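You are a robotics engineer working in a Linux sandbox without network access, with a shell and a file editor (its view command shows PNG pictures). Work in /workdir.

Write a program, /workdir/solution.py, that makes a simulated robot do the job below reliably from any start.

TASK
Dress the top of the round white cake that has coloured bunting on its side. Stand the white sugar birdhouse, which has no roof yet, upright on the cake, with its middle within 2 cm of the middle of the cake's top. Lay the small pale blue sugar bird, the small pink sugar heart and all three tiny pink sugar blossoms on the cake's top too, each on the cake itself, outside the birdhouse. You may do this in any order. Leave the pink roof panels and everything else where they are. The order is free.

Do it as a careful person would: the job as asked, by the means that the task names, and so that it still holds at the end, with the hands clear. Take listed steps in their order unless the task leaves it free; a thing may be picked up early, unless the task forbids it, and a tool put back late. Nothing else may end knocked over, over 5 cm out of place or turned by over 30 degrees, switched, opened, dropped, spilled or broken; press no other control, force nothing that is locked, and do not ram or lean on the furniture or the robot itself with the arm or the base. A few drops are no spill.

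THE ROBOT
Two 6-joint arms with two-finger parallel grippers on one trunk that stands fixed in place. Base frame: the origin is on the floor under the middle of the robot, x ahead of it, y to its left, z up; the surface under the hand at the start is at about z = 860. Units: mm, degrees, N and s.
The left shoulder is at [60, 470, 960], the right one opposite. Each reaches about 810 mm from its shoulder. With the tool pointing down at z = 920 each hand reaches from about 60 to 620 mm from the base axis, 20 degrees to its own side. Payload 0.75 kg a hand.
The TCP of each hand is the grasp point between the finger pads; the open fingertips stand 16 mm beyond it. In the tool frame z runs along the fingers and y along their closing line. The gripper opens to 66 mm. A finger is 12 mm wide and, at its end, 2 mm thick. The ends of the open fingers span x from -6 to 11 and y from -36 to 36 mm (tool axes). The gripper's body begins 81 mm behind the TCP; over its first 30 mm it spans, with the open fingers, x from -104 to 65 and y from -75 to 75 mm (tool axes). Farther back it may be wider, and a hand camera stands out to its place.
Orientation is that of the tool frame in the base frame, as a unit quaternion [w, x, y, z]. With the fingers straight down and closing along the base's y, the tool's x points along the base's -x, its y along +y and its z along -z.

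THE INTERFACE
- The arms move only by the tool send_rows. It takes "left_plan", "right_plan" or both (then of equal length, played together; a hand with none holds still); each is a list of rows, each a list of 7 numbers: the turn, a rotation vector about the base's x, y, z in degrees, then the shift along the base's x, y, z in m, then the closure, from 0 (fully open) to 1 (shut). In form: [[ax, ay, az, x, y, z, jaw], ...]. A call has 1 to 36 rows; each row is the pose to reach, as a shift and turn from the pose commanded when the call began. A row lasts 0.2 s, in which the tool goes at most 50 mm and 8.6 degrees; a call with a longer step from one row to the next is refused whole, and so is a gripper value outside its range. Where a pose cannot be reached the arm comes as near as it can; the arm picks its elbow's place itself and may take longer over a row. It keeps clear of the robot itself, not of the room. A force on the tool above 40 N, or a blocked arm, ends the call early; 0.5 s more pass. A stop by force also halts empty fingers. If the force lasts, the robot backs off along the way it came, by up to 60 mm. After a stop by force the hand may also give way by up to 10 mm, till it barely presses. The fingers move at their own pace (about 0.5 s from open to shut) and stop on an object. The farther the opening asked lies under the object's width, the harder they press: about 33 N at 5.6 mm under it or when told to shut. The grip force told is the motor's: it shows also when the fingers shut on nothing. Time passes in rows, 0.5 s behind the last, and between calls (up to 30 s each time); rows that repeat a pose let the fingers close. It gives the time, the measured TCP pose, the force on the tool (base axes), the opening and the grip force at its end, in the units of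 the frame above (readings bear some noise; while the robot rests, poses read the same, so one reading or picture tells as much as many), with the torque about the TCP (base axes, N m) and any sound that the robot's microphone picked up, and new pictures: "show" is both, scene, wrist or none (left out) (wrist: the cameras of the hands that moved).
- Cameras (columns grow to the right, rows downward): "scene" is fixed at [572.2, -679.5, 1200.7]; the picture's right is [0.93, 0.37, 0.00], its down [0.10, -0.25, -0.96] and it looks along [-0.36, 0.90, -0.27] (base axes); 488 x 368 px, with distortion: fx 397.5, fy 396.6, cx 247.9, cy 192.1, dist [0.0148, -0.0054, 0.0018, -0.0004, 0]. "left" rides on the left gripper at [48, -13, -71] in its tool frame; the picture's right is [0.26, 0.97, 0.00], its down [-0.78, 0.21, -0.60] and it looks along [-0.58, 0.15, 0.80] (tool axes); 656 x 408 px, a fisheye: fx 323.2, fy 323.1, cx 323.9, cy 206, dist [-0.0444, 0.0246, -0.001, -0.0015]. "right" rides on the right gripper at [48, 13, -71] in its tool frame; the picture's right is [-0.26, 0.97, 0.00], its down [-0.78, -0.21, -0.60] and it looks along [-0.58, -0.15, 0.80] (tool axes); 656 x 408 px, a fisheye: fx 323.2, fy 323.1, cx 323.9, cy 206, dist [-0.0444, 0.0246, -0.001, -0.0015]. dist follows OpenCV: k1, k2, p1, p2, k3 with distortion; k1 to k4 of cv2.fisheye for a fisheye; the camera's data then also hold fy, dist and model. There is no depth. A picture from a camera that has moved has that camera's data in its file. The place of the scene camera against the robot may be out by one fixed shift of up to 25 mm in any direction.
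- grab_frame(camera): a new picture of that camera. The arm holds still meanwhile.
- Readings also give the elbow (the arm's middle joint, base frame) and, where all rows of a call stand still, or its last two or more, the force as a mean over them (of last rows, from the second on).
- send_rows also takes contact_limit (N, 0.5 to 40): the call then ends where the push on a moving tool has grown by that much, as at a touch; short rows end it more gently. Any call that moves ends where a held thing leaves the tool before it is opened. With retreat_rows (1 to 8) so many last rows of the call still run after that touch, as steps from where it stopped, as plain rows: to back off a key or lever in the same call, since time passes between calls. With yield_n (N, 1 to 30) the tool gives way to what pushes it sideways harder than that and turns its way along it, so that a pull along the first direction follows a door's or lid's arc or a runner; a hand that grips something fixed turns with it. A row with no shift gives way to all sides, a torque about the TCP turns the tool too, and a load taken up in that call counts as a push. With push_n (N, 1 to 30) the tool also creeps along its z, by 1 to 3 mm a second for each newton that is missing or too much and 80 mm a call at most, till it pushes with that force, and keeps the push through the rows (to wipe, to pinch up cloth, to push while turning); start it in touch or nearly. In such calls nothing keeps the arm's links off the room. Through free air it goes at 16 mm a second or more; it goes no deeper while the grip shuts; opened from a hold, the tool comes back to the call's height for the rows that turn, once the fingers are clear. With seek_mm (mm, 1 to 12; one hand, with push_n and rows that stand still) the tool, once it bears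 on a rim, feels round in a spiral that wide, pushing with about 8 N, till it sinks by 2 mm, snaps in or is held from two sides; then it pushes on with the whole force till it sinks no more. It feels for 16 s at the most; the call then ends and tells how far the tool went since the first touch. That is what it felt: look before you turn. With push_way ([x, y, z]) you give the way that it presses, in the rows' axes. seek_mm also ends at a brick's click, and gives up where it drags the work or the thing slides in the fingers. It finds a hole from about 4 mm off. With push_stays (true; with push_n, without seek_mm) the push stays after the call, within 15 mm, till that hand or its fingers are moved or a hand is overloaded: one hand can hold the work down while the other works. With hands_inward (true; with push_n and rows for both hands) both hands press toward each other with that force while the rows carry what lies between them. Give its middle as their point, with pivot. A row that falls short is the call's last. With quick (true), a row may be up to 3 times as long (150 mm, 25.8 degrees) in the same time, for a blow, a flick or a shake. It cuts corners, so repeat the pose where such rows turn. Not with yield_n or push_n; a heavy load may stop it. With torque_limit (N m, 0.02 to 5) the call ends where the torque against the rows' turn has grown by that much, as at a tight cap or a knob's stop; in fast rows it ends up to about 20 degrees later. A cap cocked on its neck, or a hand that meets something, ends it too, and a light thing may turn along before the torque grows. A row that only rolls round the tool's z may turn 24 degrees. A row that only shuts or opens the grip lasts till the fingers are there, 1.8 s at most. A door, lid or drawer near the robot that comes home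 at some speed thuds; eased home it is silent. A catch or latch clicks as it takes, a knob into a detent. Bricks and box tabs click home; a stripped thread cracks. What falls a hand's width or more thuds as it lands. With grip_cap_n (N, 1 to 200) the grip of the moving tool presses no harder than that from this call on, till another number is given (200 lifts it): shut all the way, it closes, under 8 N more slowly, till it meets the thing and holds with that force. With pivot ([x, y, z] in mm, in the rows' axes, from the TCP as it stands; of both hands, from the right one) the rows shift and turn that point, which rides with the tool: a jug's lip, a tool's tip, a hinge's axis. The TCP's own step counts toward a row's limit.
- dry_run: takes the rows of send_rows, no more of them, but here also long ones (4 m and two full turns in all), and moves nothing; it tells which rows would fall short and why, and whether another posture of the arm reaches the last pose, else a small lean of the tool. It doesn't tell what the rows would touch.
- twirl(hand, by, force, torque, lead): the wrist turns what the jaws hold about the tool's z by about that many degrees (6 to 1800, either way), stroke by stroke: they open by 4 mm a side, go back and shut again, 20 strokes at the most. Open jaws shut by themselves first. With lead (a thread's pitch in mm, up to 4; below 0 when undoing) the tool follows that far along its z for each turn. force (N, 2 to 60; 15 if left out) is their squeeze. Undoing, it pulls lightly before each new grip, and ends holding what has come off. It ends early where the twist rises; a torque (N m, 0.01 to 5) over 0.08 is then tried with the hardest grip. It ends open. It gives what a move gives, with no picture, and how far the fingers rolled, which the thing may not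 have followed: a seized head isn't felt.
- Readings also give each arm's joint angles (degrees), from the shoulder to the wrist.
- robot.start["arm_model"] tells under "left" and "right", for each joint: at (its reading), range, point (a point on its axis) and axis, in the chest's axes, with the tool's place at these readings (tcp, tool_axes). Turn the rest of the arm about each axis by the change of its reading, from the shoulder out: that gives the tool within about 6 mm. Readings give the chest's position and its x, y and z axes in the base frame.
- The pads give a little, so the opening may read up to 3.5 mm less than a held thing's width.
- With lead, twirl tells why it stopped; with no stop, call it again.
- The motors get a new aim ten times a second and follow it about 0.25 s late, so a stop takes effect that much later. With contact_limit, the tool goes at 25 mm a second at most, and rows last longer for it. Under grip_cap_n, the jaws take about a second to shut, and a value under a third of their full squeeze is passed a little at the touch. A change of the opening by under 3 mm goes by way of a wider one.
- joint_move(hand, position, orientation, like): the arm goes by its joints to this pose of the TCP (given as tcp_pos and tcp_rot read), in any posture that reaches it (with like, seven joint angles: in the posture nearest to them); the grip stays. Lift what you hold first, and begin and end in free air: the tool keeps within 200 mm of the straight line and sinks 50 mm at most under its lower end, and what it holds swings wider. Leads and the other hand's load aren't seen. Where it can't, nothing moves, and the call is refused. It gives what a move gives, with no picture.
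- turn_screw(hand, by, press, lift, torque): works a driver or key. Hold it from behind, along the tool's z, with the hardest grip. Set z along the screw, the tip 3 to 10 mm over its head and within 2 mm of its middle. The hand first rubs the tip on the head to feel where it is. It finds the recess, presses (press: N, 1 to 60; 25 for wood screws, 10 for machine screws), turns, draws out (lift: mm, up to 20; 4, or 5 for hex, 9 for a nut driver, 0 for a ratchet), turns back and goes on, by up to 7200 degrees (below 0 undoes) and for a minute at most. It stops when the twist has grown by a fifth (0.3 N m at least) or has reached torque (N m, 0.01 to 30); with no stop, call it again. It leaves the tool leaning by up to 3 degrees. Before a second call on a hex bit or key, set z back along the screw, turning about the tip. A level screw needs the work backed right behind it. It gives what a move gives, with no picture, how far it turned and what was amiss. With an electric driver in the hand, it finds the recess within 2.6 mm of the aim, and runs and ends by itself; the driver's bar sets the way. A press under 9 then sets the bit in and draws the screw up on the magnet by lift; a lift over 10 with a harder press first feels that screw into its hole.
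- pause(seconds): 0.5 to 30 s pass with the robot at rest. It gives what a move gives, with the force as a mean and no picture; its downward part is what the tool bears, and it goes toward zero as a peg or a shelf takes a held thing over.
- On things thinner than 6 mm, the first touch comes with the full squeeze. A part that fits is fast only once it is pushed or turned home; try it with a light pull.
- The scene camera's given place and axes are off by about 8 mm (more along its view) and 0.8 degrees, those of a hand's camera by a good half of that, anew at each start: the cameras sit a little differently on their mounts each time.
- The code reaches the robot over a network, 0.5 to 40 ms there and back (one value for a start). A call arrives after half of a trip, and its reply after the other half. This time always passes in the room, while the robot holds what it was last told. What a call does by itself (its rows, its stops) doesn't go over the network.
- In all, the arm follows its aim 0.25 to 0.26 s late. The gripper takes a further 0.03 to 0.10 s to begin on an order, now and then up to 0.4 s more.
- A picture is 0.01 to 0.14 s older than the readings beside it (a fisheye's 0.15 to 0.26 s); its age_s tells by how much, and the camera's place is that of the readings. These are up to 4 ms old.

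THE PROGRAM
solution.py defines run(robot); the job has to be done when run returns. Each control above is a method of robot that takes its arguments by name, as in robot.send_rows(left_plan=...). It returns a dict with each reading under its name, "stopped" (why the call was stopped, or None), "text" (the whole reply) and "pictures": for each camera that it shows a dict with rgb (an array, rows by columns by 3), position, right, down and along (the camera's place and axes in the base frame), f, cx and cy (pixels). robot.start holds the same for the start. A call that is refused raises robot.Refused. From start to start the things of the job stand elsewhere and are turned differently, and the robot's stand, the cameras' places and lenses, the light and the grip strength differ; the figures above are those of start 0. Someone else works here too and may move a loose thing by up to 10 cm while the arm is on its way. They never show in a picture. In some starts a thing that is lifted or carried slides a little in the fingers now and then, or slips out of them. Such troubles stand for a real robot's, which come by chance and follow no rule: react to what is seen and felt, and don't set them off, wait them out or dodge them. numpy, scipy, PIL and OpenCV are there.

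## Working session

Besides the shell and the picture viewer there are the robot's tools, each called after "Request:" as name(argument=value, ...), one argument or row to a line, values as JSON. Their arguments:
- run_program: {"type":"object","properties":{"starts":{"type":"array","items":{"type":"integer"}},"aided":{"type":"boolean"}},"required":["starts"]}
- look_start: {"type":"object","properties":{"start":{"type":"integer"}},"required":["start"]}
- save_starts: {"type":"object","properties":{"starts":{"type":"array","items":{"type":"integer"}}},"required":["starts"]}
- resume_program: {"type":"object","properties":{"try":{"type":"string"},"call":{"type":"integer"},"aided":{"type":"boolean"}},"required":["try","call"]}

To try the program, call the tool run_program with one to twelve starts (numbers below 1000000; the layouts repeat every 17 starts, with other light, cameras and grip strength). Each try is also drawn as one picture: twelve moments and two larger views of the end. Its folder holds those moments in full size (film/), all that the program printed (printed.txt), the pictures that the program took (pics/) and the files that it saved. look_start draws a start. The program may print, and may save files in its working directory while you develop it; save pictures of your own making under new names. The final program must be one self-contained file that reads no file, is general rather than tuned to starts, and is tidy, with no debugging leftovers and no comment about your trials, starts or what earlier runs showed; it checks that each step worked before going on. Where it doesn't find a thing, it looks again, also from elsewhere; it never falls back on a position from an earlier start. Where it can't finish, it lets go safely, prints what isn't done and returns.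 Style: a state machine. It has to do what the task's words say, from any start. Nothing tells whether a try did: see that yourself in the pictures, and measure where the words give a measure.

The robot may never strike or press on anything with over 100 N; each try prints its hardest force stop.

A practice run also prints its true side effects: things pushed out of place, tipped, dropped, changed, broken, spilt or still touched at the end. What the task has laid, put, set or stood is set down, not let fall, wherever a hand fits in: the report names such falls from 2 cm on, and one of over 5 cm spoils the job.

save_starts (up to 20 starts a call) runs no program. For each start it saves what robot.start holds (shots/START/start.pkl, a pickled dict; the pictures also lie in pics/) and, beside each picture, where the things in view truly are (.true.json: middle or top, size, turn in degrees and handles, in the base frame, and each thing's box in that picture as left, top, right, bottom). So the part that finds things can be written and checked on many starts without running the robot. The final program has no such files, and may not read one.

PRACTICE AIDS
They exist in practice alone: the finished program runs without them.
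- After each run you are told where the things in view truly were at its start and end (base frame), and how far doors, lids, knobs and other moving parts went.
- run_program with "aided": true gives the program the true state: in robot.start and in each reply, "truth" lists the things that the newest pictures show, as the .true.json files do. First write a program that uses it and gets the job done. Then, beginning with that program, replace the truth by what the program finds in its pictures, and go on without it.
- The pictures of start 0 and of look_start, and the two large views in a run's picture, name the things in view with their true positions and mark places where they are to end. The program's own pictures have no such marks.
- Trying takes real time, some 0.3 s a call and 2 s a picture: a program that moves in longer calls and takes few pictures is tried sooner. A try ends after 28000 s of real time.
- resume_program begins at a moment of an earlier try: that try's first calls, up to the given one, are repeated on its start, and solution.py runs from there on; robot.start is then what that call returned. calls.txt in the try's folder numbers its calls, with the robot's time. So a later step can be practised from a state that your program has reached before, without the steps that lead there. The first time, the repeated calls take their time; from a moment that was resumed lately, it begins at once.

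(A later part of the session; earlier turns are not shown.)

```bash
cd /workdir; cat src/f_job.py
```

```text
# ------------------------------------------------------------------ the job

# Stances of the left hand; the right hand's are their mirror images.
PARK = (200, 430, 1100, 0, 0)
SURVEY = ((280, 290, 1080, 10, 0), (400, 320, 1030, -70, 10), (440, 170, 1030, -120, 0),
          (330, 90, 1050, 40, 0), (260, 130, 1050, -30, 12))
LOOKOUTS = ((300, 200, 1020, -90, 0), (400, 120, 1020, 0, 0), (470, 260, 1020, -40, 0),
            (370, 230, 1020, 60, 0), (240, 80, 1020, -60, 0), (470, 110, 1010, -90, 8),
            (330, 370, 1020, -20, 0), (250, 250, 1020, -130, 0))
PIECE_GRIP, HOUSE_GRIP = 4.0, 12.0      # N
MOST_ATTEMPTS = {"bird": 10, "heart": 10, "blossom": 20, "birdhouse": 8}
MOST_STEPS = 800


def mirrored(hand, stance):
    return np.array(stance, float) * [1, SIDE[hand], 1, SIDE[hand], 1]


class Job:
    """The state machine. Each state is a method that returns the next state, or None at the end."""

    def __init__(self, robot):
        self.robot = robot
        self.arms = {hand: Arm(robot, hand) for hand in SIDE}
        self.arm = None                     # the one at work; the other is parked
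        self.calibration = self.scene = self.planner = None
        self.thing = self.plan = None       # what is being fetched, and by which grasp or nudge
        self.held_width = 0.0
        self.for_cake = True                # whether it is bound for the cake, or for the table
        self.spot = None                    # where it is being set down
        self.attempts = Counter()           # by the things' names
        self.misses = Counter()             # likewise, grasps that failed in a row
        self.lookouts = []                  # not yet tried in the present search
        self.viewpoints = []                # likewise, for the look at the finished cake
        self.touched = 0.0                  # when the hand last let go of something

    def run(self):
        state, failed_in_a_row = self.survey, 0
        for step in itertools.count():
            if step == MOST_STEPS:
                state = self.give_up
            DBG(state.__name__, self.thing and self.thing.name, self.arm and self.arm.stance.round())
            try:
                state, failed_in_a_row = state(), 0
            except (Interrupted, self.robot.Refused) as trouble:
                print(f"{state.__name__}: {trouble}")
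                failed_in_a_row += 1
                state = (None if state == self.give_up
                         else self.recover if failed_in_a_row < 4 else self.give_up)
            if state is None:
                break
        undone = self.undone(self.touched)
        print("Not done, or not seen done: " + ", ".join(undone) if undone else "The cake is dressed.")

    # -------------------------------------------------------------- helpers

    def use(self, hand):
        if self.arm is not None and self.arm.hand != hand:
            self.travel(mirrored(self.arm.hand, PARK))
        self.arm = self.arms[hand]

    def travel(self, goal, look=False):
        """Go to a stance over everything that stands in the way, and take a picture there."""
        arm, loaded = self.arm, self.scene.load is not None
        route = self.planner.route(arm.hand, arm.stance, goal, max(arm.opening, arm.aimed_opening),
                                   self.plan.hang if loaded else 0)
        arm.go(*route[:2], speed=18 if loaded else 24, show=look and len(route) == 2)
        if len(route) > 2:
            arm.go(goal, speed=10, show=look)
        view = self.calibration.view(arm.hand, arm.reply) if look else None
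        if loaded:
            self.follow_load(view)
        if look:
            self.scene.notice(view)

    def rise(self, by, speed=8):
        self.arm.go(raised(self.arm.hand, self.arm.stance, self.arm.stance[2] + by), speed=speed)

    def safe_height(self):
        """From where on the fingers may open and move freely."""
        house = self.scene.house
        return HEADROOM + (CAKE_TOP + HOUSE_SIZE[2] if house is None or on_cake(house) else CAKE_TOP)

    def look_from(self, hand, stance):
        """Take a picture from a stance, or from the safe height over it, with the fingers open."""
        self.use(hand)
        if self.arm.stance[2] < self.safe_height():
            self.rise(self.safe_height() - self.arm.stance[2], speed=20)
        self.arm.aimed_opening = FULL_OPENING
        self.travel(raised(hand, stance, max(stance[2], self.safe_height())), look=True)

    def look_at(self, hand, stance, rise):
        """Look at a stance's pinch point, from some way back along the fingers."""
        rise = max(rise, self.safe_height() - stance[2])
        back = rise * np.tan(np.radians(stance[4])) * heading(stance[3])
        self.look_from(hand, stance + np.r_[-back, rise, 0, 0])

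    def cake_viewpoints(self, hand):
        """Stances from which the birdhouse on the cake stands out against the table."""
        middle = self.scene.cake.place
        yaws = [bearing(middle - shoulder(hand)) + swing for swing in (0, -50, 50)]
        return [(hand, stance_at(hand, np.r_[middle[:2] - 90 * heading(yaw), 1060], yaw, 8))
                for yaw in yaws]

    def new_search(self, around):
        lookouts = [(hand, mirrored(hand, stance)) for hand in SIDE for stance in SURVEY[1:] + LOOKOUTS]
        self.viewpoints = self.cake_viewpoints("left") + self.cake_viewpoints("right")
        self.lookouts = sorted(lookouts + self.viewpoints, key=lambda lookout: norm(
            lookout[1][:2] + 20 * heading(lookout[1][3]) - around[:2]))

    def holding(self):
        return self.scene.load is not None and abs(self.arm.opening / self.held_width - 1) < 0.3

    def follow_load(self, view=None):
        """Check that the load is still held; a picture tells how the birdhouse has slid."""
        if not self.holding():
            raise Interrupted(f"the {self.thing.name} has left the fingers")
        grasp, house = self.plan, self.scene.house
        if self.thing is house:
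            (tcp, axes), stance = self.arm.pose(), self.arm.measured()
            house.place = tcp + axes @ grasp.foot
            house.yaw, house.pitch = stance[3], grasp.upright - stance[4]
            if view:
                house.place, house.pitch = find_held_house(view, stance[:3], house)
                grasp.foot, grasp.upright = (house.place - tcp) @ axes, stance[4] + house.pitch
            DBG("   house in hand", house.place - stance[:3], house.place, round(house.pitch), grasp.upright)

    def destination(self):
        """The spot for the load and the stance there; it goes back if it can't get on the cake."""
        self.for_cake &= (self.scene.house is not None
                          and self.attempts[self.thing.name] <= MOST_ATTEMPTS[self.thing.name])
        placing = self.for_cake and self.planner.placing(self.thing, self.plan)[1]
        self.for_cake = bool(placing)
        return placing or self.planner.putting_back(self.thing, self.plan, self.arm.stance[:3])

    def hovering(self, spot, stance):
        return raised(self.arm.hand, stance, spot[2] + self.plan.hang + HEADROOM)

    def things(self):
        return [thing for thing in self.scene.pieces + [self.scene.house]
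                if thing and thing is not self.scene.load]

    def seen_again(self, within):
        """The thing being fetched as the newest picture shows it, or None."""
        near = [thing for thing in self.things() if thing.name == self.thing.name
                and thing.seen == self.scene.clock and norm(thing.place - self.thing.place) < within]
        return min(near, key=lambda thing: norm(thing.place - self.thing.place), default=None)

    def undone(self, seen_after=-1.0):
        wanted = Counter({name: kind.count for name, kind in KINDS.items()}, birdhouse=1)
        if self.scene:
            wanted -= Counter(thing.name for thing in self.things()
                              if thing.seen > seen_after and self.planner.in_place(thing))
        return list(wanted.elements())

    def grasp_of(self, thing, hands=SIDE):
        """A grasp, unless a decoration has twice escaped one as it lies."""
        hopeless = isinstance(thing, Piece) and self.misses[thing.name] >= 2
        return None if hopeless else self.planner.grasp(thing, hands)

    def replan(self, thing):
        """Plan anew for the hand at work, with the thing as it is seen now."""
        if thing is None or self.scene.house is None:
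            raise Interrupted(f"the {self.thing.name} or the birdhouse has been moved")
        self.thing = thing
        if self.for_cake and self.planner.in_place(thing):
            return self.choose
        plan = self.grasp_of(thing, [self.arm.hand])
        if plan is None and isinstance(self.plan, Nudge):
            plan = self.planner.nudge(thing, [self.arm.hand])
        if plan is None:
            raise Interrupted(f"the {thing.name} can't be taken as it is")
        self.plan = plan
        return self.align

    # -------------------------------------------------------------- states

    def survey(self):
        """Look over the table with both hands, calibrate, and find the cake and the things."""
        views = []
        for hand, arm in self.arms.items():
            arm.jump(mirrored(hand, PARK))
        for stances in (SURVEY, LOOKOUTS[:4]):
            for hand, arm in self.arms.items():
                for stance in stances:
                    arm.go(mirrored(hand, stance), show=True)
                    views.append(View(hand, arm.reply))
                arm.go(mirrored(hand, PARK))
            self.calibration = Calibration(views)
            cake = next((fit for fit in find_solids("cake", views, [], (0,))
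                         if fit.support > 0.4 and has_bunting(fit, views)), None)
            DBG("agreement", [self.calibration.agreement(hand) for hand in SIDE], self.calibration.offsets)
            if cake and min(map(self.calibration.agreement, SIDE)) > 100:
                break
        else:
            print("The cake wasn't found, or the pictures of the table don't agree.")
            return None
        self.scene = Scene(cake, views)
        self.planner = Planner(self.scene)
        for hand, arm in self.arms.items():
            arm.offsets = self.calibration.offsets[hand]
            arm.jump(mirrored(hand, PARK))
        self.new_search(cake.place)
        return self.choose

    def choose(self):
        """Pick the next thing to fetch: the decorations, largest first, and then the birdhouse.

        Until then it is set aside if it stands in the way of a decoration, or may hide one.
        """
        scene, planner = self.scene, self.planner
        DBG("   pieces", [(p.name, p.place.round().tolist(), int(p.flat)) for p in scene.pieces], "house", scene.house and scene.house.place, "cake", scene.cake.place)
        wanted = [name for name in self.undone() if self.attempts[name] < MOST_ATTEMPTS[name]]
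        if not wanted:
            return self.inspect
        if scene.house is None:
            return self.search
        pieces = [piece for piece in scene.pieces if piece.name in wanted and not planner.in_place(piece)]
        pieces.sort(key=lambda piece: (list(KINDS).index(piece.name), -piece.place[1]))
        unfound = Counter(wanted) - Counter(thing.name for thing in pieces + [scene.house])
        hemmed = [piece for piece in pieces
                  if piece.flat and norm(piece.place - scene.house.place) < HOUSE_NEAR]
        tries = self.attempts["birdhouse"]
        in_the_way = hemmed and tries < 4 or unfound and not self.lookouts and tries < 2
        due = "birdhouse" in wanted and not (unfound and self.lookouts or planner.in_place(scene.house))
        hindrance = [scene.house] if in_the_way else []
        for plan_for, things in ((self.grasp_of, pieces),
                                 (planner.nudge, [piece for piece in pieces if piece not in hemmed]),
                                 (self.grasp_of, hindrance), (planner.nudge, hemmed),
                                 (self.grasp_of, [scene.house] if due else [])):
            for thing in things:
                plan = plan_for(thing)
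                if plan:
                    self.thing, self.plan, self.for_cake = thing, plan, things is not hindrance
                    self.attempts[thing.name] += 1
                    return self.approach
        return self.search

    def search(self):
        """Look from one more place for what is missing."""
        if not self.lookouts:
            return self.inspect
        self.look_from(*self.lookouts.pop(0))
        return self.choose

    def approach(self):
        """See from a safe height that the thing is still where it was."""
        self.look_at(self.plan.hand, self.plan.stance, 60 + self.plan.depth)
        unrefuted = self.thing if self.thing in self.things() else None
        return self.replan(self.seen_again(30) or unrefuted)

    def align(self):
        """Hover just over the thing and measure it once more."""
        arm, plan, before = self.arm, self.plan, self.thing
        arm.grip(plan.opening)
        self.travel(raised(arm.hand, plan.stance, plan.stance[2] + 22 + plan.depth), look=True)
        thing = self.seen_again(14)
        if thing is None and before is self.scene.house and on_cake(before):
            thing = before      # white on white, it doesn't show from above
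        if thing is None:
            self.scene.forget(before)
            raise Interrupted(f"the {before.name} isn't under the hand")
        self.thing = thing
        plan.stance[:3] += thing.place - before.place
        if thing.name == "blossom" and isinstance(plan, Grasp):
            plan.stance[3] += wrap(thing.petal - before.petal, 36)
        DBG("   moved", thing.place - before.place, plan.stance, type(plan).__name__, getattr(plan, "stroke", ""), "gap", self.planner.clearance(plan.stance, gripper_points(plan.opening), thing).round(1))
        if self.planner.clearance(plan.stance, gripper_points(plan.opening), thing) < 1:
            raise Interrupted(f"there is no room around the {thing.name}")
        if isinstance(thing, Piece) and thing.flat != before.flat:
            raise Interrupted(f"the {thing.name} doesn't lie as it seemed to")
        return self.nudge if isinstance(plan, Nudge) else self.take

    def sink_to_surface(self, stance):
        self.arm.lower(stance, (14, 9, 5))
        self.arm.touch(stance[2], 3)

    def draw_back(self, stance):
        """Leave what the hand has touched for a stance over it, and take up a known aim again."""
        self.touched = self.arm.reply["clock"]
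        self.arm.go(stance, speed=8)
        self.arm.jump(stance)

    def nudge(self):
        """Push a decoration along its surface to where, or until, it can be taken."""
        arm, plan = self.arm, self.plan
        self.sink_to_surface(plan.stance)
        self.scene.forget(self.thing)
        self.misses[self.thing.name] = 0
        arm.go(arm.stance + plan.stroke, speed=4, **pressing(1))
        DBG("   nudged", arm.measured()[:3] - arm.stance[:3], arm.reply[arm.hand + "_wrist_force"])
        arm.go(arm.stance - 0.1 * plan.stroke + [0, 0, 3, 0, 0])
        self.draw_back(raised(arm.hand, arm.stance, plan.stance[2] + 30))
        self.new_search(arm.stance)
        self.look_at(arm.hand, plan.stance + plan.stroke, 60)
        return self.choose

    def take(self):
        """Sink around the thing, down to the surface for a decoration, close on it and lift it."""
        arm, grasp, thing = self.arm, self.plan, self.thing
        if isinstance(thing, Piece):
            self.sink_to_surface(grasp.stance)
            arm.close(PIECE_GRIP, grasp.width, **pressing(1))
            least = KINDS[thing.name].span
        else:
            arm.lower(grasp.stance, (grasp.depth + 10, grasp.depth / 2, 4, 0))
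            arm.close(HOUSE_GRIP, grasp.width)
            least = grasp.width - 5
        self.held_width = arm.opening
        self.misses[thing.name] += 1
        DBG("   width", arm.opening, round(grasp.width, 1), arm.measured()[:3] - grasp.stance[:3])
        if not least < arm.opening < grasp.width + 1.5:
            raise Interrupted(f"the fingers missed the {thing.name}")
        self.scene.lift(thing)
        self.rise(15, speed=6)
        self.follow_load()
        self.misses[thing.name] = 0
        return self.carry

    def carry(self):
        """Bring the load over its spot, high enough for any slide, and look from there."""
        self.travel(self.hovering(*self.destination()), look=True)
        return self.lower

    def lower(self):
        """Sink until the load bears; try again if the birdhouse then isn't fairly on its spot."""
        arm, thing, (self.spot, goal) = self.arm, self.thing, self.destination()
        DBG("   lay", self.spot, goal, self.arm.opening)
        if norm(self.hovering(self.spot, goal)[:3] - arm.stance[:3]) > (110 if self.for_cake else 50):
            return self.carry
        if isinstance(thing, Piece):
            self.travel(raised(arm.hand, goal, goal[2] + HEADROOM))
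            arm.lower(goal, (10, 6))
            arm.touch(goal[2], 3)
            self.follow_load()
            return self.let_go
        arm.go(withdrawn(arm.hand, goal, goal[2] + 30), speed=10)
        arm.lower(goal, (17, 12))
        arm.touch(goal[2], 5)
        arm.send([arm.aim] * 2, show=True)
        self.follow_load(self.calibration.view(arm.hand, arm.reply))
        astray = norm(thing.place - self.spot) > 12 or abs(thing.pitch) > 20
        if astray and self.attempts[thing.name] < MOST_ATTEMPTS[thing.name] + 3:
            raise Interrupted("the birdhouse has slid in the fingers")
        return self.let_go

    def let_go(self):
        arm, grasp, thing, stance = self.arm, self.plan, self.thing, self.arm.measured()
        place = np.r_[stance[:2] if isinstance(thing, Piece) else thing.place[:2], self.spot[2]]
        arm.grip(min(max(grasp.opening - 4 - grasp.width, 8) + arm.opening, FULL_OPENING))
        self.scene.release(place, grasp.outline @ about_z(stance[3])[:2, :2].T)
        self.draw_back(raised(arm.hand, arm.stance, place[2] + 25) if isinstance(thing, Piece)
                       else withdrawn(arm.hand, arm.stance, place[2] + HOUSE_SIZE[2] + HEADROOM))
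        return self.verify

    def verify(self):
        """Look at what was set down: a decoration from straight above, and from aside if need be."""
        self.new_search(self.thing.place)
        if isinstance(self.thing, Piece) or not on_cake(self.thing):
            self.look_at(self.arm.hand, np.r_[self.arm.stance[:4], 0], 35)
        for viewpoint in self.cake_viewpoints(self.arm.hand):
            if self.scene.clock > self.touched and self.seen_again(20):
                return self.choose
            self.look_from(*viewpoint)
        print(f"The {self.thing.name} is hard to see where it was set down.")
        return self.choose

    def inspect(self):
        """See each thing on the cake once more after the last one was let go."""
        unseen = [thing for thing in self.things() if on_cake(thing) and thing.seen < self.touched]
        if not unseen or not self.viewpoints:
            return self.finish
        self.viewpoints.sort(key=lambda point: norm(point[1][:2] - unseen[0].place[:2]))
        self.look_from(*self.viewpoints.pop(0))
        return self.choose

    def recover(self):
        """After trouble: keep a thing that is still held, else open; rise and look."""
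        if self.arm is None:
            return self.survey if self.scene is None else self.choose
        arm, holding = self.arm, self.holding()
        if not holding:
            self.scene.lose(arm.stance[2])
            if arm.aimed_opening == 0:
                arm.grip(self.plan.opening)
        spot = arm.stance
        self.rise(max(10, self.safe_height() + (self.plan.hang if holding else 0) - spot[2]), speed=12)
        arm.jump(arm.stance)
        if holding:
            self.attempts[self.thing.name] += 1
            return self.carry
        self.new_search(spot)
        self.look_at(arm.hand, arm.stance, 50)
        return self.choose

    def give_up(self):
        """The last resort: set a load straight down on whatever is under it, and rise."""
        if self.arm is not None:
            if self.holding():
                self.arm.put_down(self.plan.opening)
                self.scene.lose(TABLE)
            self.arm.climb(self.safe_height() - self.arm.measured()[2])
        return None

    def finish(self):
        if self.arm is not None:
            self.travel(mirrored(self.arm.hand, PARK))
        return None


def run(robot):
    Job(robot).run()
```

```bash
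cd /workdir; cat src/c_things.py
```

```text
# ------------------------------------------------------------------ finding the things

WORK_ORIGIN = np.array([195.0, -480.0])         # where on the table the things are looked for
WORK_SIZE = np.array([465.0, 960.0])
CAKE_RADIUS, CAKE_HEIGHT = 76.0, 100.0
CAKE_TOP = TABLE + CAKE_HEIGHT
CAKE_SHAPE = np.array([[*(radius * heading(angle)), z] for angle in range(0, 360, 8)
                       for radius, z in ((77, 2), (76, 93), (73.5, 98), (68, CAKE_HEIGHT))])
HOUSE_SIZE = np.array([67.0, 45.0, 91.0])       # from eave to eave, from gable to gable, height
HOUSE_FOOT = np.array([48.0, 45.0])
HOUSE_SHAPE = np.array([[x, y, z] for y in (-22.5, 22.5)
                        for x, z in ((-24, 0), (24, 0), (33.5, 60), (0, 91), (-33.5, 60))])
# The edges of the birdhouse that show between the fingers: their ends, the way across them, and
# whether the picture is sure to get darker that way.
HOUSE_EDGES = ([((-31, y, 59), (0, y, 91), (0, way, 0), True)
                for y, way in ((-22.5, -1), (-19.5, 1), (19.5, -1), (22.5, 1))]
               + [((34, 21 * y, 61), (0, 21 * y, 91), (0.5, 0.7 * y, 0.5), False) for y in (-1, 1)]
               + [((x, -19, z), (x, 19, z), (1, 0, 0.5 * (not sure)), sure)
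                  for x, z, sure in ((-28.5, 59, True), (31.5, 59, False), (21, 0, False), (-23, 0, False))])
HOUSE_WALLS = ([(x, y, z) for y in (-21, 21) for x, z in
                ((-24, 58), (-12, 70), (0, 82), (12, 70), (24, 58), (0, 62), (-12, 50), (12, 50))]
               + [(x, y, 55) for x in (-29, 29) for y in (-15, -9, -3, 3, 9, 15)])
SHAPES = {"cake": CAKE_SHAPE, "birdhouse": HOUSE_SHAPE}
PIECE_HEIGHT = 3.0


@dataclass
class Kind:
    count: int
    tint: tuple         # log(red / green) and log(blue / green), against white
    tolerance: float
    size: tuple         # its least and greatest width as it lies flat
    span: float         # the least that the fingers read on it


KINDS = {"bird": Kind(1, (-0.09, 0.08), 0.07, (18.7, 30.2), 15.0),
         "heart": Kind(1, (0.48, 0.32), 0.18, (12.5, 16.0), 11.0),
         "blossom": Kind(3, (0.24, 0.12), 0.12, (9.9, 10.8), 7.5)}


class Solid:
    """A white convex thing of known shape, placed by the middle of its foot."""

    def __init__(self, name, place, yaw=0.0):
        self.name, self.place, self.yaw = name, np.array(place, float), yaw
        self.pitch = 0.0                        # only in the hand is it ever aslant
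        self.sighted, self.support = 0, 0.0     # outline points in sight; the share borne out
        self.seen = 0.0                         # when a picture last showed it

    def corners(self):
        return SHAPES[self.name] @ (about_z(self.yaw) @ about_y(self.pitch)).T + self.place

    def outline(self, view):
        """Points along the outline that a view has of it, and the outward direction at each."""
        rays = self.corners() - view.place
        ahead = rays.mean(0) / norm(rays.mean(0))
        across = np.linalg.svd(ahead[None])[2][1:]
        flat = rays @ across.T / np.maximum(rays @ ahead, 1)[:, None]
        loop = rays[cv2.convexHull(flat.astype(np.float32), returnPoints=False)[:, 0]]
        ends = np.roll(loop, -1, 0)
        normals = np.cross(loop, ends)
        normals *= (-np.sign(normals @ ahead) / norm(normals))[:, None]
        marks = np.r_[0, np.cumsum(norm(ends - loop))]
        way = np.interp(np.arange(1, marks[-1], 3), marks, np.arange(len(marks)))
        edge, share = way.astype(int), way[:, None] % 1
        return view.place + loop[edge] + share * (ends - loop)[edge], normals[edge]

    def cover(self, view, margin):
        """A mask of the pixels that it takes up in a view, with a margin in mm."""
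        points, outward = self.outline(view)
        outward, first = np.unique(outward, axis=0, return_index=True)
        limits = margin / norm(points[first] - view.place)
        inside = np.ones(view.free.shape, bool)
        for normal, limit in zip((outward @ view.axes).astype(np.float32), limits):
            inside &= view.rays @ normal < limit
        return inside.astype(np.float32)

    def edges(self, view, usable, reach):
        """For each outline point in sight: how far outside it white ends, and how clearly."""
        points, outward = self.outline(view)
        steps = np.linspace(-reach - 2, reach + 2, int(4 * reach) + 9)
        probes = points[:, None] + steps[:, None] * outward[:, None]
        seen = (view.sample(usable, probes).min(1) > 0.99) & (norm(points - view.place) < 520)
        if self.name == "birdhouse":        # without a roof it has no ridge
            seen &= points[:, 2] < self.place[2] + HOUSE_SIZE[2] - 1
        pale = view.sample(view.pale, probes)
        drops = sum(pale[:, i:i - 8 or None] * np.sign(4 - i) for i in range(9)) / 4
        return points[seen], outward[seen], steps[4:-4][drops.argmax(1)][seen], drops.max(1)[seen]

    def fitted(self, views, others):
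        """A copy, shifted and turned onto its outline in the views."""
        fit = Solid(self.name, self.place, self.yaw)
        usable = [unhidden(view, others) for view in views]
        for reach in (14, 8, 4, 3):
            points, outward, misses, drops = map(np.concatenate, zip(
                *(fit.edges(view, mask, reach) for view, mask in zip(views, usable))))
            rows = np.c_[outward[:, :2], np.radians(np.cross(points - fit.place, outward)[:, 2])]
            change = np.zeros(3)
            for _ in range(4):
                left = misses - rows @ change
                weighted = rows.T * np.clip(drops / 0.15, 0, 1) ** 2 / (1 + (3 * left / reach) ** 2)
                change = np.linalg.solve(weighted @ rows + 0.5 * np.eye(3), weighted @ misses)
            fit.place, fit.yaw = fit.place + np.r_[change[:2], 0], fit.yaw + change[2]
        good = (drops > 0.07) & (abs(misses - rows @ change) < 1.8)
        fit.sighted, fit.support = len(good), good.sum() / (len(good) + 12)
        fit.seen = views[-1].clock
        return fit

    def missing_from(self, view, others, white):
        """Whether a view shows the coloured table where this should be."""
        inside = self.cover(view, -4) * unhidden(view, others) > 0.5
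        coloured = abs(tints(view.rgb[inside]) - white).sum(-1) > 0.33
        return inside.sum() > 400 and np.mean(np.maximum(*view.surfaces())[inside] * coloured) > 0.6


def tints(rgb):
    """log(red / green) and log(blue / green) of pixels."""
    return np.log((rgb[..., ::2] + 10.0) / (rgb[..., 1:2] + 10.0))


def unhidden(view, solids):
    """The pixels of a view that show neither the fingers nor any of the solids."""
    return np.min([view.free] + [1 - solid.cover(view, 2) for solid in solids if solid], 0)


def find_solids(name, views, others, yaws):
    """Fits of a solid to the white spots on the table that are about its size, the best first."""
    step, (width, _, height) = 4.0, np.ptp(SHAPES[name], axis=0)
    white, seen = 0, 0
    for view in views:
        usable = unhidden(view, others)
        both = cv2.merge([np.clip((view.pale - 0.6) / 0.15, 0, 1) * usable, usable])
        for z in TABLE + height * np.array([0.15, 0.45, 0.75]):
            layer = view.sample(both, table_grid(step, z, WORK_ORIGIN, WORK_SIZE))
            white, seen = white + layer[..., 0], seen + layer[..., 1]
    filled = (white / (seen + 0.5)) ** 2
    response = blur(filled, width / 6 / step) - blur(filled, width / 1.5 / step)
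    fits = []
    for _ in range(4):
        row, col = map(int, np.unravel_index(response.argmax(), response.shape))
        cv2.circle(response, (col, row), int(width / 2 / step), -1, -1)
        place = np.r_[WORK_ORIGIN + step * np.array([row, col]), TABLE]
        fits += [Solid(name, place, yaw).fitted(views, others) for yaw in yaws]
    return sorted(fits, key=lambda fit: -fit.support)


def find_held_house(view, pinch, house):
    """The birdhouse's foot and pitch between the fingers, by a random search along its edges."""
    starts, ends, ways, sure = (np.repeat(part, 10, 0) for part in zip(*HOUSE_EDGES))
    edges = starts + np.tile(np.linspace(0.06, 0.94, 10), len(HOUSE_EDGES))[:, None] * (ends - starts)
    pivot, level_axes = 60 * UP, about_z(house.yaw)
    probes = np.float32(np.vstack([edges - 1.6 * ways, edges + 1.6 * ways, HOUSE_WALLS]) - pivot)
    image = cv2.merge([np.log(blur(np.float32(view.rgb.min(-1)), 1.5) + 20), view.pale])
    expected = np.r_[(house.place - pinch) @ level_axes + about_y(house.pitch) @ pivot, 0, house.pitch, 0]

    def scores(poses):      # each pose: the pivot's shift from the pinch point, and a turn about it
        axes, pivots = level_axes @ turn(poses[:, 3:]), pinch + poses[:, :3] @ level_axes.T
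        points = probes @ np.float32(axes).transpose(0, 2, 1) + np.float32(pivots)[:, None]
        light, dark, walls = np.split(view.sample(image, points), [len(sure), 2 * len(sure)], 1)
        steps = (light - dark)[..., 0] * (np.minimum(light, dark)[..., 0] > 2)
        return (np.clip(np.where(sure, steps, abs(steps)) / 0.2, -0.5, 1).mean(1)
                - 2 * ((walls[..., 0] > 2) & (walls[..., 1] < 0.55)).mean(1)
                - poses ** 2 @ [0, 0.004, 0, 0.002, 0, 0.002]
                + 0.2 * np.exp(-(poses - expected) ** 2 @ [0.02, 0, 0.02, 0, 0.03, 0]))

    random = np.random.default_rng(0)
    poses = np.vstack([random.uniform([-35, 0, -30, 0, -50, 0], [35, 0, 48, 0, 50, 0], (25000, 6)),
                       random.normal(expected, 1.5, (100, 6))])
    for spread in (2.5, 2, 1.5, 1, 0.7, 0):
        best = poses[np.argsort(-scores(poses))[:100]]
        poses = np.vstack([best, np.repeat(best, 30, 0)
                           + spread * random.normal(0, [1, 0.4, 1, 1, 2, 1], (3000, 6))])
    pose = best[:30].mean(0) if scores(best[:1])[0] > 0.5 else expected
    DBG("   held", pose - expected, scores(best[:1]))
    return pinch + level_axes @ (pose[:3] - turn(pose[3:]) @ pivot), pose[4]


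def bare_spots(views):
    """Places on the table around which the pictures show nothing but wood."""
    grid = table_grid(10, TABLE, WORK_ORIGIN, WORK_SIZE)
    wood = np.max([view.sample(view.surfaces()[0] * view.free, grid) for view in views], 0)
    return grid[::3, ::3][cv2.erode(wood, disc(6), borderValue=0)[::3, ::3] > 0.5]


def has_bunting(cake, views):
    angles, heights = np.meshgrid(np.radians(np.arange(0, 360, 2)), np.arange(50, 85, 2))
    radial = np.stack([np.cos(angles), np.sin(angles), 0 * angles], -1)
    band = cake.place + 0.98 * CAKE_RADIUS * radial + heights[..., None] * UP
    shares = [0.0]
    for view in views:
        rays = view.place - band
        facing = ((rays * radial).sum(-1) > 0.4 * norm(rays)) & (view.sample(view.free, band) > 0.99)
        if facing.sum() > 200:
            shares.append(np.mean(view.sample(view.pale, band)[facing] < 0.6))
    return 0.05 < max(shares) < 0.7


@dataclass(eq=False)
class Piece:
    """A small decoration, placed by the middle of its underside."""
    name: str
    place: np.ndarray
    outline: np.ndarray     # seen from above, around its place
    flat: bool              # whether it has the size of one that lies flat
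    coarseness: float       # mm to a pixel in the picture that gave its place
    seen: float             # when a picture last showed it
    petal: float = 0.0      # the bearing of one of a blossom's five petals
    fell: bool = False      # whether it may have fallen to where it lies

    def hull(self):
        return self.place[:2] + self.outline


class Surface:
    """The table or the cake's top as one view shows it, laid flat: what stands out on it."""

    STEP = 0.7

    def __init__(self, view, usable, cake, level):
        self.view, self.cake, self.level = view, cake, level
        region = (WORK_ORIGIN, WORK_SIZE) if level == TABLE else (cake.place[:2] - 80, (160, 160))
        self.grid = grid = table_grid(self.STEP, level + PIECE_HEIGHT, *region)
        self.seen = seen = (view.sample(usable, grid) > 0.99) & (view.footprint(grid) < 2.4)
        seen[[0, -1]] = seen[:, [0, -1]] = False
        self.rgb = view.sample(blur(view.rgb.astype(np.float32), 0.6), grid)
        red, green, blue = cv2.split(self.rgb + 10)
        red, blue = red / green, blue / green
        if level == TABLE:      # wood lacks blue and the mat lacks red; the decorations have both
            self.ground = view.sample(np.maximum(*view.surfaces()), grid) > 0
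            signal = blue * np.clip((red - 0.3) / 0.45, 0, 1) * np.clip(green / 60, 0, 1)
            usual = np.median(np.r_[signal[seen & self.ground & (red > 1.1)], 0.7])
            signal = np.where(seen, np.clip(signal, usual - 0.05, 2), usual)
            self.strength = (signal - cv2.medianBlur(np.uint8(signal * 127), 71) / 127) / 0.1
        else:
            red, blue = (ratio - np.median(np.r_[ratio[seen], 1]) for ratio in (red, blue))
            self.strength = np.hypot(red, blue) * seen / 0.045
            self.ground = self.strength < 1

    def bare_at(self, place):
        """Whether the view shows clearly that nothing lies at a place."""
        row, col = np.int32((place - self.grid[0, 0])[:2] / self.STEP)
        box = np.s_[max(row - 7, 0):row + 8, max(col - 7, 0):col + 8]
        return (self.view.footprint(place) < 1.4 and self.seen[box].sum() == 15 * 15
                and np.mean(self.strength[box] > 0.8) < 0.1)

    def blobs(self):
        """The points and the tint of each spot that the view shows whole, with ground around it."""
        count, labels, boxes, _ = cv2.connectedComponentsWithStats(np.uint8(self.strength > 1))
        wall = CAKE_RADIUS + 5 if self.level == TABLE else 0
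        for label in range(1, count):
            col, row, width, height, cells = boxes[label]
            if not 20 < cells * self.STEP ** 2 < 1400:
                continue
            box = np.s_[max(row - 9, 0):row + height + 9, max(col - 9, 0):col + width + 9]
            blob, strength, seen = labels[box] == label, self.strength[box], self.seen[box]
            peak = np.percentile(strength[blob], 80)
            blob &= strength > 0.5 * peak
            near, far = (cv2.dilate(np.uint8(blob), disc(radius)) > 0 for radius in (2, 9))
            in_the_open = norm(self.grid[box][..., :2] - self.cake.place[:2]) > wall
            around = far & seen & (labels[box] != label)
            if seen[near & in_the_open].all() and self.ground[box][around].sum() > 0.6 * around.sum():
                core = self.rgb[box][blob & (strength > 0.85 * peak)]
                yield self.grid[box][blob][:, :2].copy(), np.median(tints(core), 0)

    def pieces(self, white):
        """The decorations: known by size and rough tint if they lie flat, else by their very tint."""
        ways = np.array([heading(angle) for angle in range(0, 180, 10)])
        for points, tint in self.blobs():
            place = np.r_[points.mean(0), self.level]
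            outline = cv2.convexHull(points)[:, 0] - place[:2]
            widths, coarseness = np.ptp(outline @ ways.T, axis=0), self.view.footprint(place)
            size, fits = np.array([widths.min(), widths.max()]), []
            for name, kind in KINDS.items():
                flat = (abs(size - kind.size) < 0.1 * size + max(0.4, 2 * coarseness - 1.6)).all()
                off_tint = norm(tint - white - kind.tint) / kind.tolerance
                if flat and off_tint < 1.4 or off_tint < 1 and 0.5 < size[1] / kind.size[1] < 2.1:
                    fits.append((not flat, off_tint, name))
            DBG2(self, place, size, coarseness, tint - white, fits)
            if fits:
                petal = np.angle((((points - place[:2]) @ [1, 1j]) ** 5).sum(), deg=True) / 5
                yield Piece(min(fits)[2], place, outline, not min(fits)[0], coarseness,
                            self.view.clock, petal)


def on_cake(thing):
    return thing is not None and thing.place[2] == CAKE_TOP


class Scene:
    """Where the cake, the birdhouse and the decorations are, as the newest pictures tell."""

    def __init__(self, cake, views):
        self.cake, self.pieces = cake, []
        self.load = None            # the thing in the hand
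        self.fallen = set()         # the names of things that left the hand high over the cake's top
        self.clock = views[-1].clock
        self.bare_spots = bare_spots(views)
        self.white = {hand: self.white_of([v for v in views if v.hand == hand]) for hand in SIDE}
        self.house = self.find_house(views, 0.5)
        for view in views:
            self.notice_house(view)
            self.notice_pieces(view)

    def white_of(self, views):
        """The tint that a camera gives to the cake's white top."""
        top = table_grid(4, CAKE_TOP, self.cake.place[:2] - 45, (90, 90))
        rgb = np.vstack([v.sample(v.rgb, top)[v.sample(v.free, top) > 0.99] for v in views])
        return np.median(tints(rgb), 0) if len(rgb) else np.zeros(2)

    def find_house(self, views, support):
        fits = find_solids("birdhouse", views, [self.cake], (0, 45, 90, 135))
        return next((fit for fit in fits if fit.support > support and fit.sighted > 75), None)

    def find_house_on_cake(self, view):
        top = self.cake.place + CAKE_HEIGHT * UP
        places = [top] + [top + np.r_[30 * heading(angle), 0] for angle in range(0, 360, 45)]
        fit = max((Solid("birdhouse", place, yaw).fitted([view], [self.cake])
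                   for place in places for yaw in (0, 45, 90, 135)), key=lambda fit: fit.support)
        return fit if fit.support > 0.72 and norm(fit.place - top) < 60 else None

    def offset(self, thing):
        return thing.place[:2] - self.cake.place[:2]

    def forget(self, thing):
        self.pieces = [piece for piece in self.pieces if piece is not thing]

    def lift(self, thing):
        self.forget(thing)
        self.fallen.discard(thing.name)
        self.load = thing

    def release(self, place, outline):
        """Note where the load was set down; it counts once a picture has shown it there."""
        self.load.place, self.load.seen = place, -1.0
        if isinstance(self.load, Piece):
            self.pieces.append(Piece(self.load.name, place, outline, True, np.inf, -1.0))
        else:
            self.load.pitch = 0.0
        self.load = None

    def lose(self, height):
        """Note that the load has left the fingers at some height."""
        if self.load is self.house:
            self.house = None
        if self.load and height > CAKE_TOP + 20:
            self.fallen.add(self.load.name)
        self.load = None

    def notice(self, view):
        self.clock = view.clock
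        self.notice_cake(view)
        if self.load is None or self.load is not self.house:
            self.notice_house(view)
        self.notice_pieces(view)

    def notice_cake(self, view):
        fit = self.cake.fitted([view], [self.house])
        if fit.support < 0.45 and self.cake.missing_from(view, [self.house], self.white[view.hand]):
            fit = find_solids("cake", [view], [self.house], (0,))[0]
        if fit.support > 0.5 and fit.sighted > 70:
            for thing in filter(on_cake, self.pieces + [self.house]):
                thing.place = thing.place + (fit.place - self.cake.place)
            self.cake = fit

    def notice_house(self, view):
        if self.house:
            fit = self.house.fitted([view], [self.cake])
            DBG('   house fit', fit.place - self.cake.place, round(fit.yaw), fit.sighted, round(fit.support, 2))
            if fit.support > 0.66 and (fit.sighted > 42 or on_cake(fit)):
                self.house = fit
            elif self.house.missing_from(view, [self.cake], self.white[view.hand]):
                self.house = None
        self.house = self.house or self.find_house([view], 0.72) or self.find_house_on_cake(view)

    def notice_pieces(self, view):
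        rim = self.cake.place + [[*(71 * heading(angle)), CAKE_HEIGHT] for angle in range(0, 360, 6)]
        top = cv2.fillPoly(np.zeros_like(view.free), [np.int32(np.round(view.pixels(rim)))], 1)
        in_front = [self.house] if self.house and self.house.place[2] > TABLE + 50 else []
        for level, usable in ((TABLE, unhidden(view, [self.cake, self.house])),
                              (CAKE_TOP, top * unhidden(view, in_front))):
            surface = Surface(view, usable, self.cake, level)
            known = [piece for piece in self.pieces if piece.place[2] == level]
            for new in surface.pieces(self.white[view.hand]):
                old = min(known, key=lambda piece: norm(piece.place - new.place), default=None)
                if old and norm(old.place - new.place) < (12 if old.name == new.name else 5):
                    known.remove(old)
                    self.update(old, new, view)
                else:
                    new.fell = new.name in self.fallen
                    self.pieces.append(new)
            for piece in known:
                if surface.bare_at(piece.place):
                    self.forget(piece)
        for name, kind in KINDS.items():
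            alike = [piece for piece in self.pieces if piece.name == name]
            alike.sort(key=lambda piece: (on_cake(piece) or piece.flat, piece.seen))
            for piece in alike[:-kind.count]:
                self.forget(piece)

    def update(self, old, new, view):
        """Take over a better sighting. Seen aslant, a decoration on its edge may look flat."""
        old.seen = new.seen
        if new.coarseness < max(1.2 if new.flat else 0.9, old.coarseness):
            away = view.place - new.place
            steep = norm(away[:2]) < 0.5 * away[2]
            new.flat = new.flat and (old.flat or steep or old.coarseness > 0.9)
            new.fell = old.fell
            self.pieces[self.pieces.index(old)] = new
```

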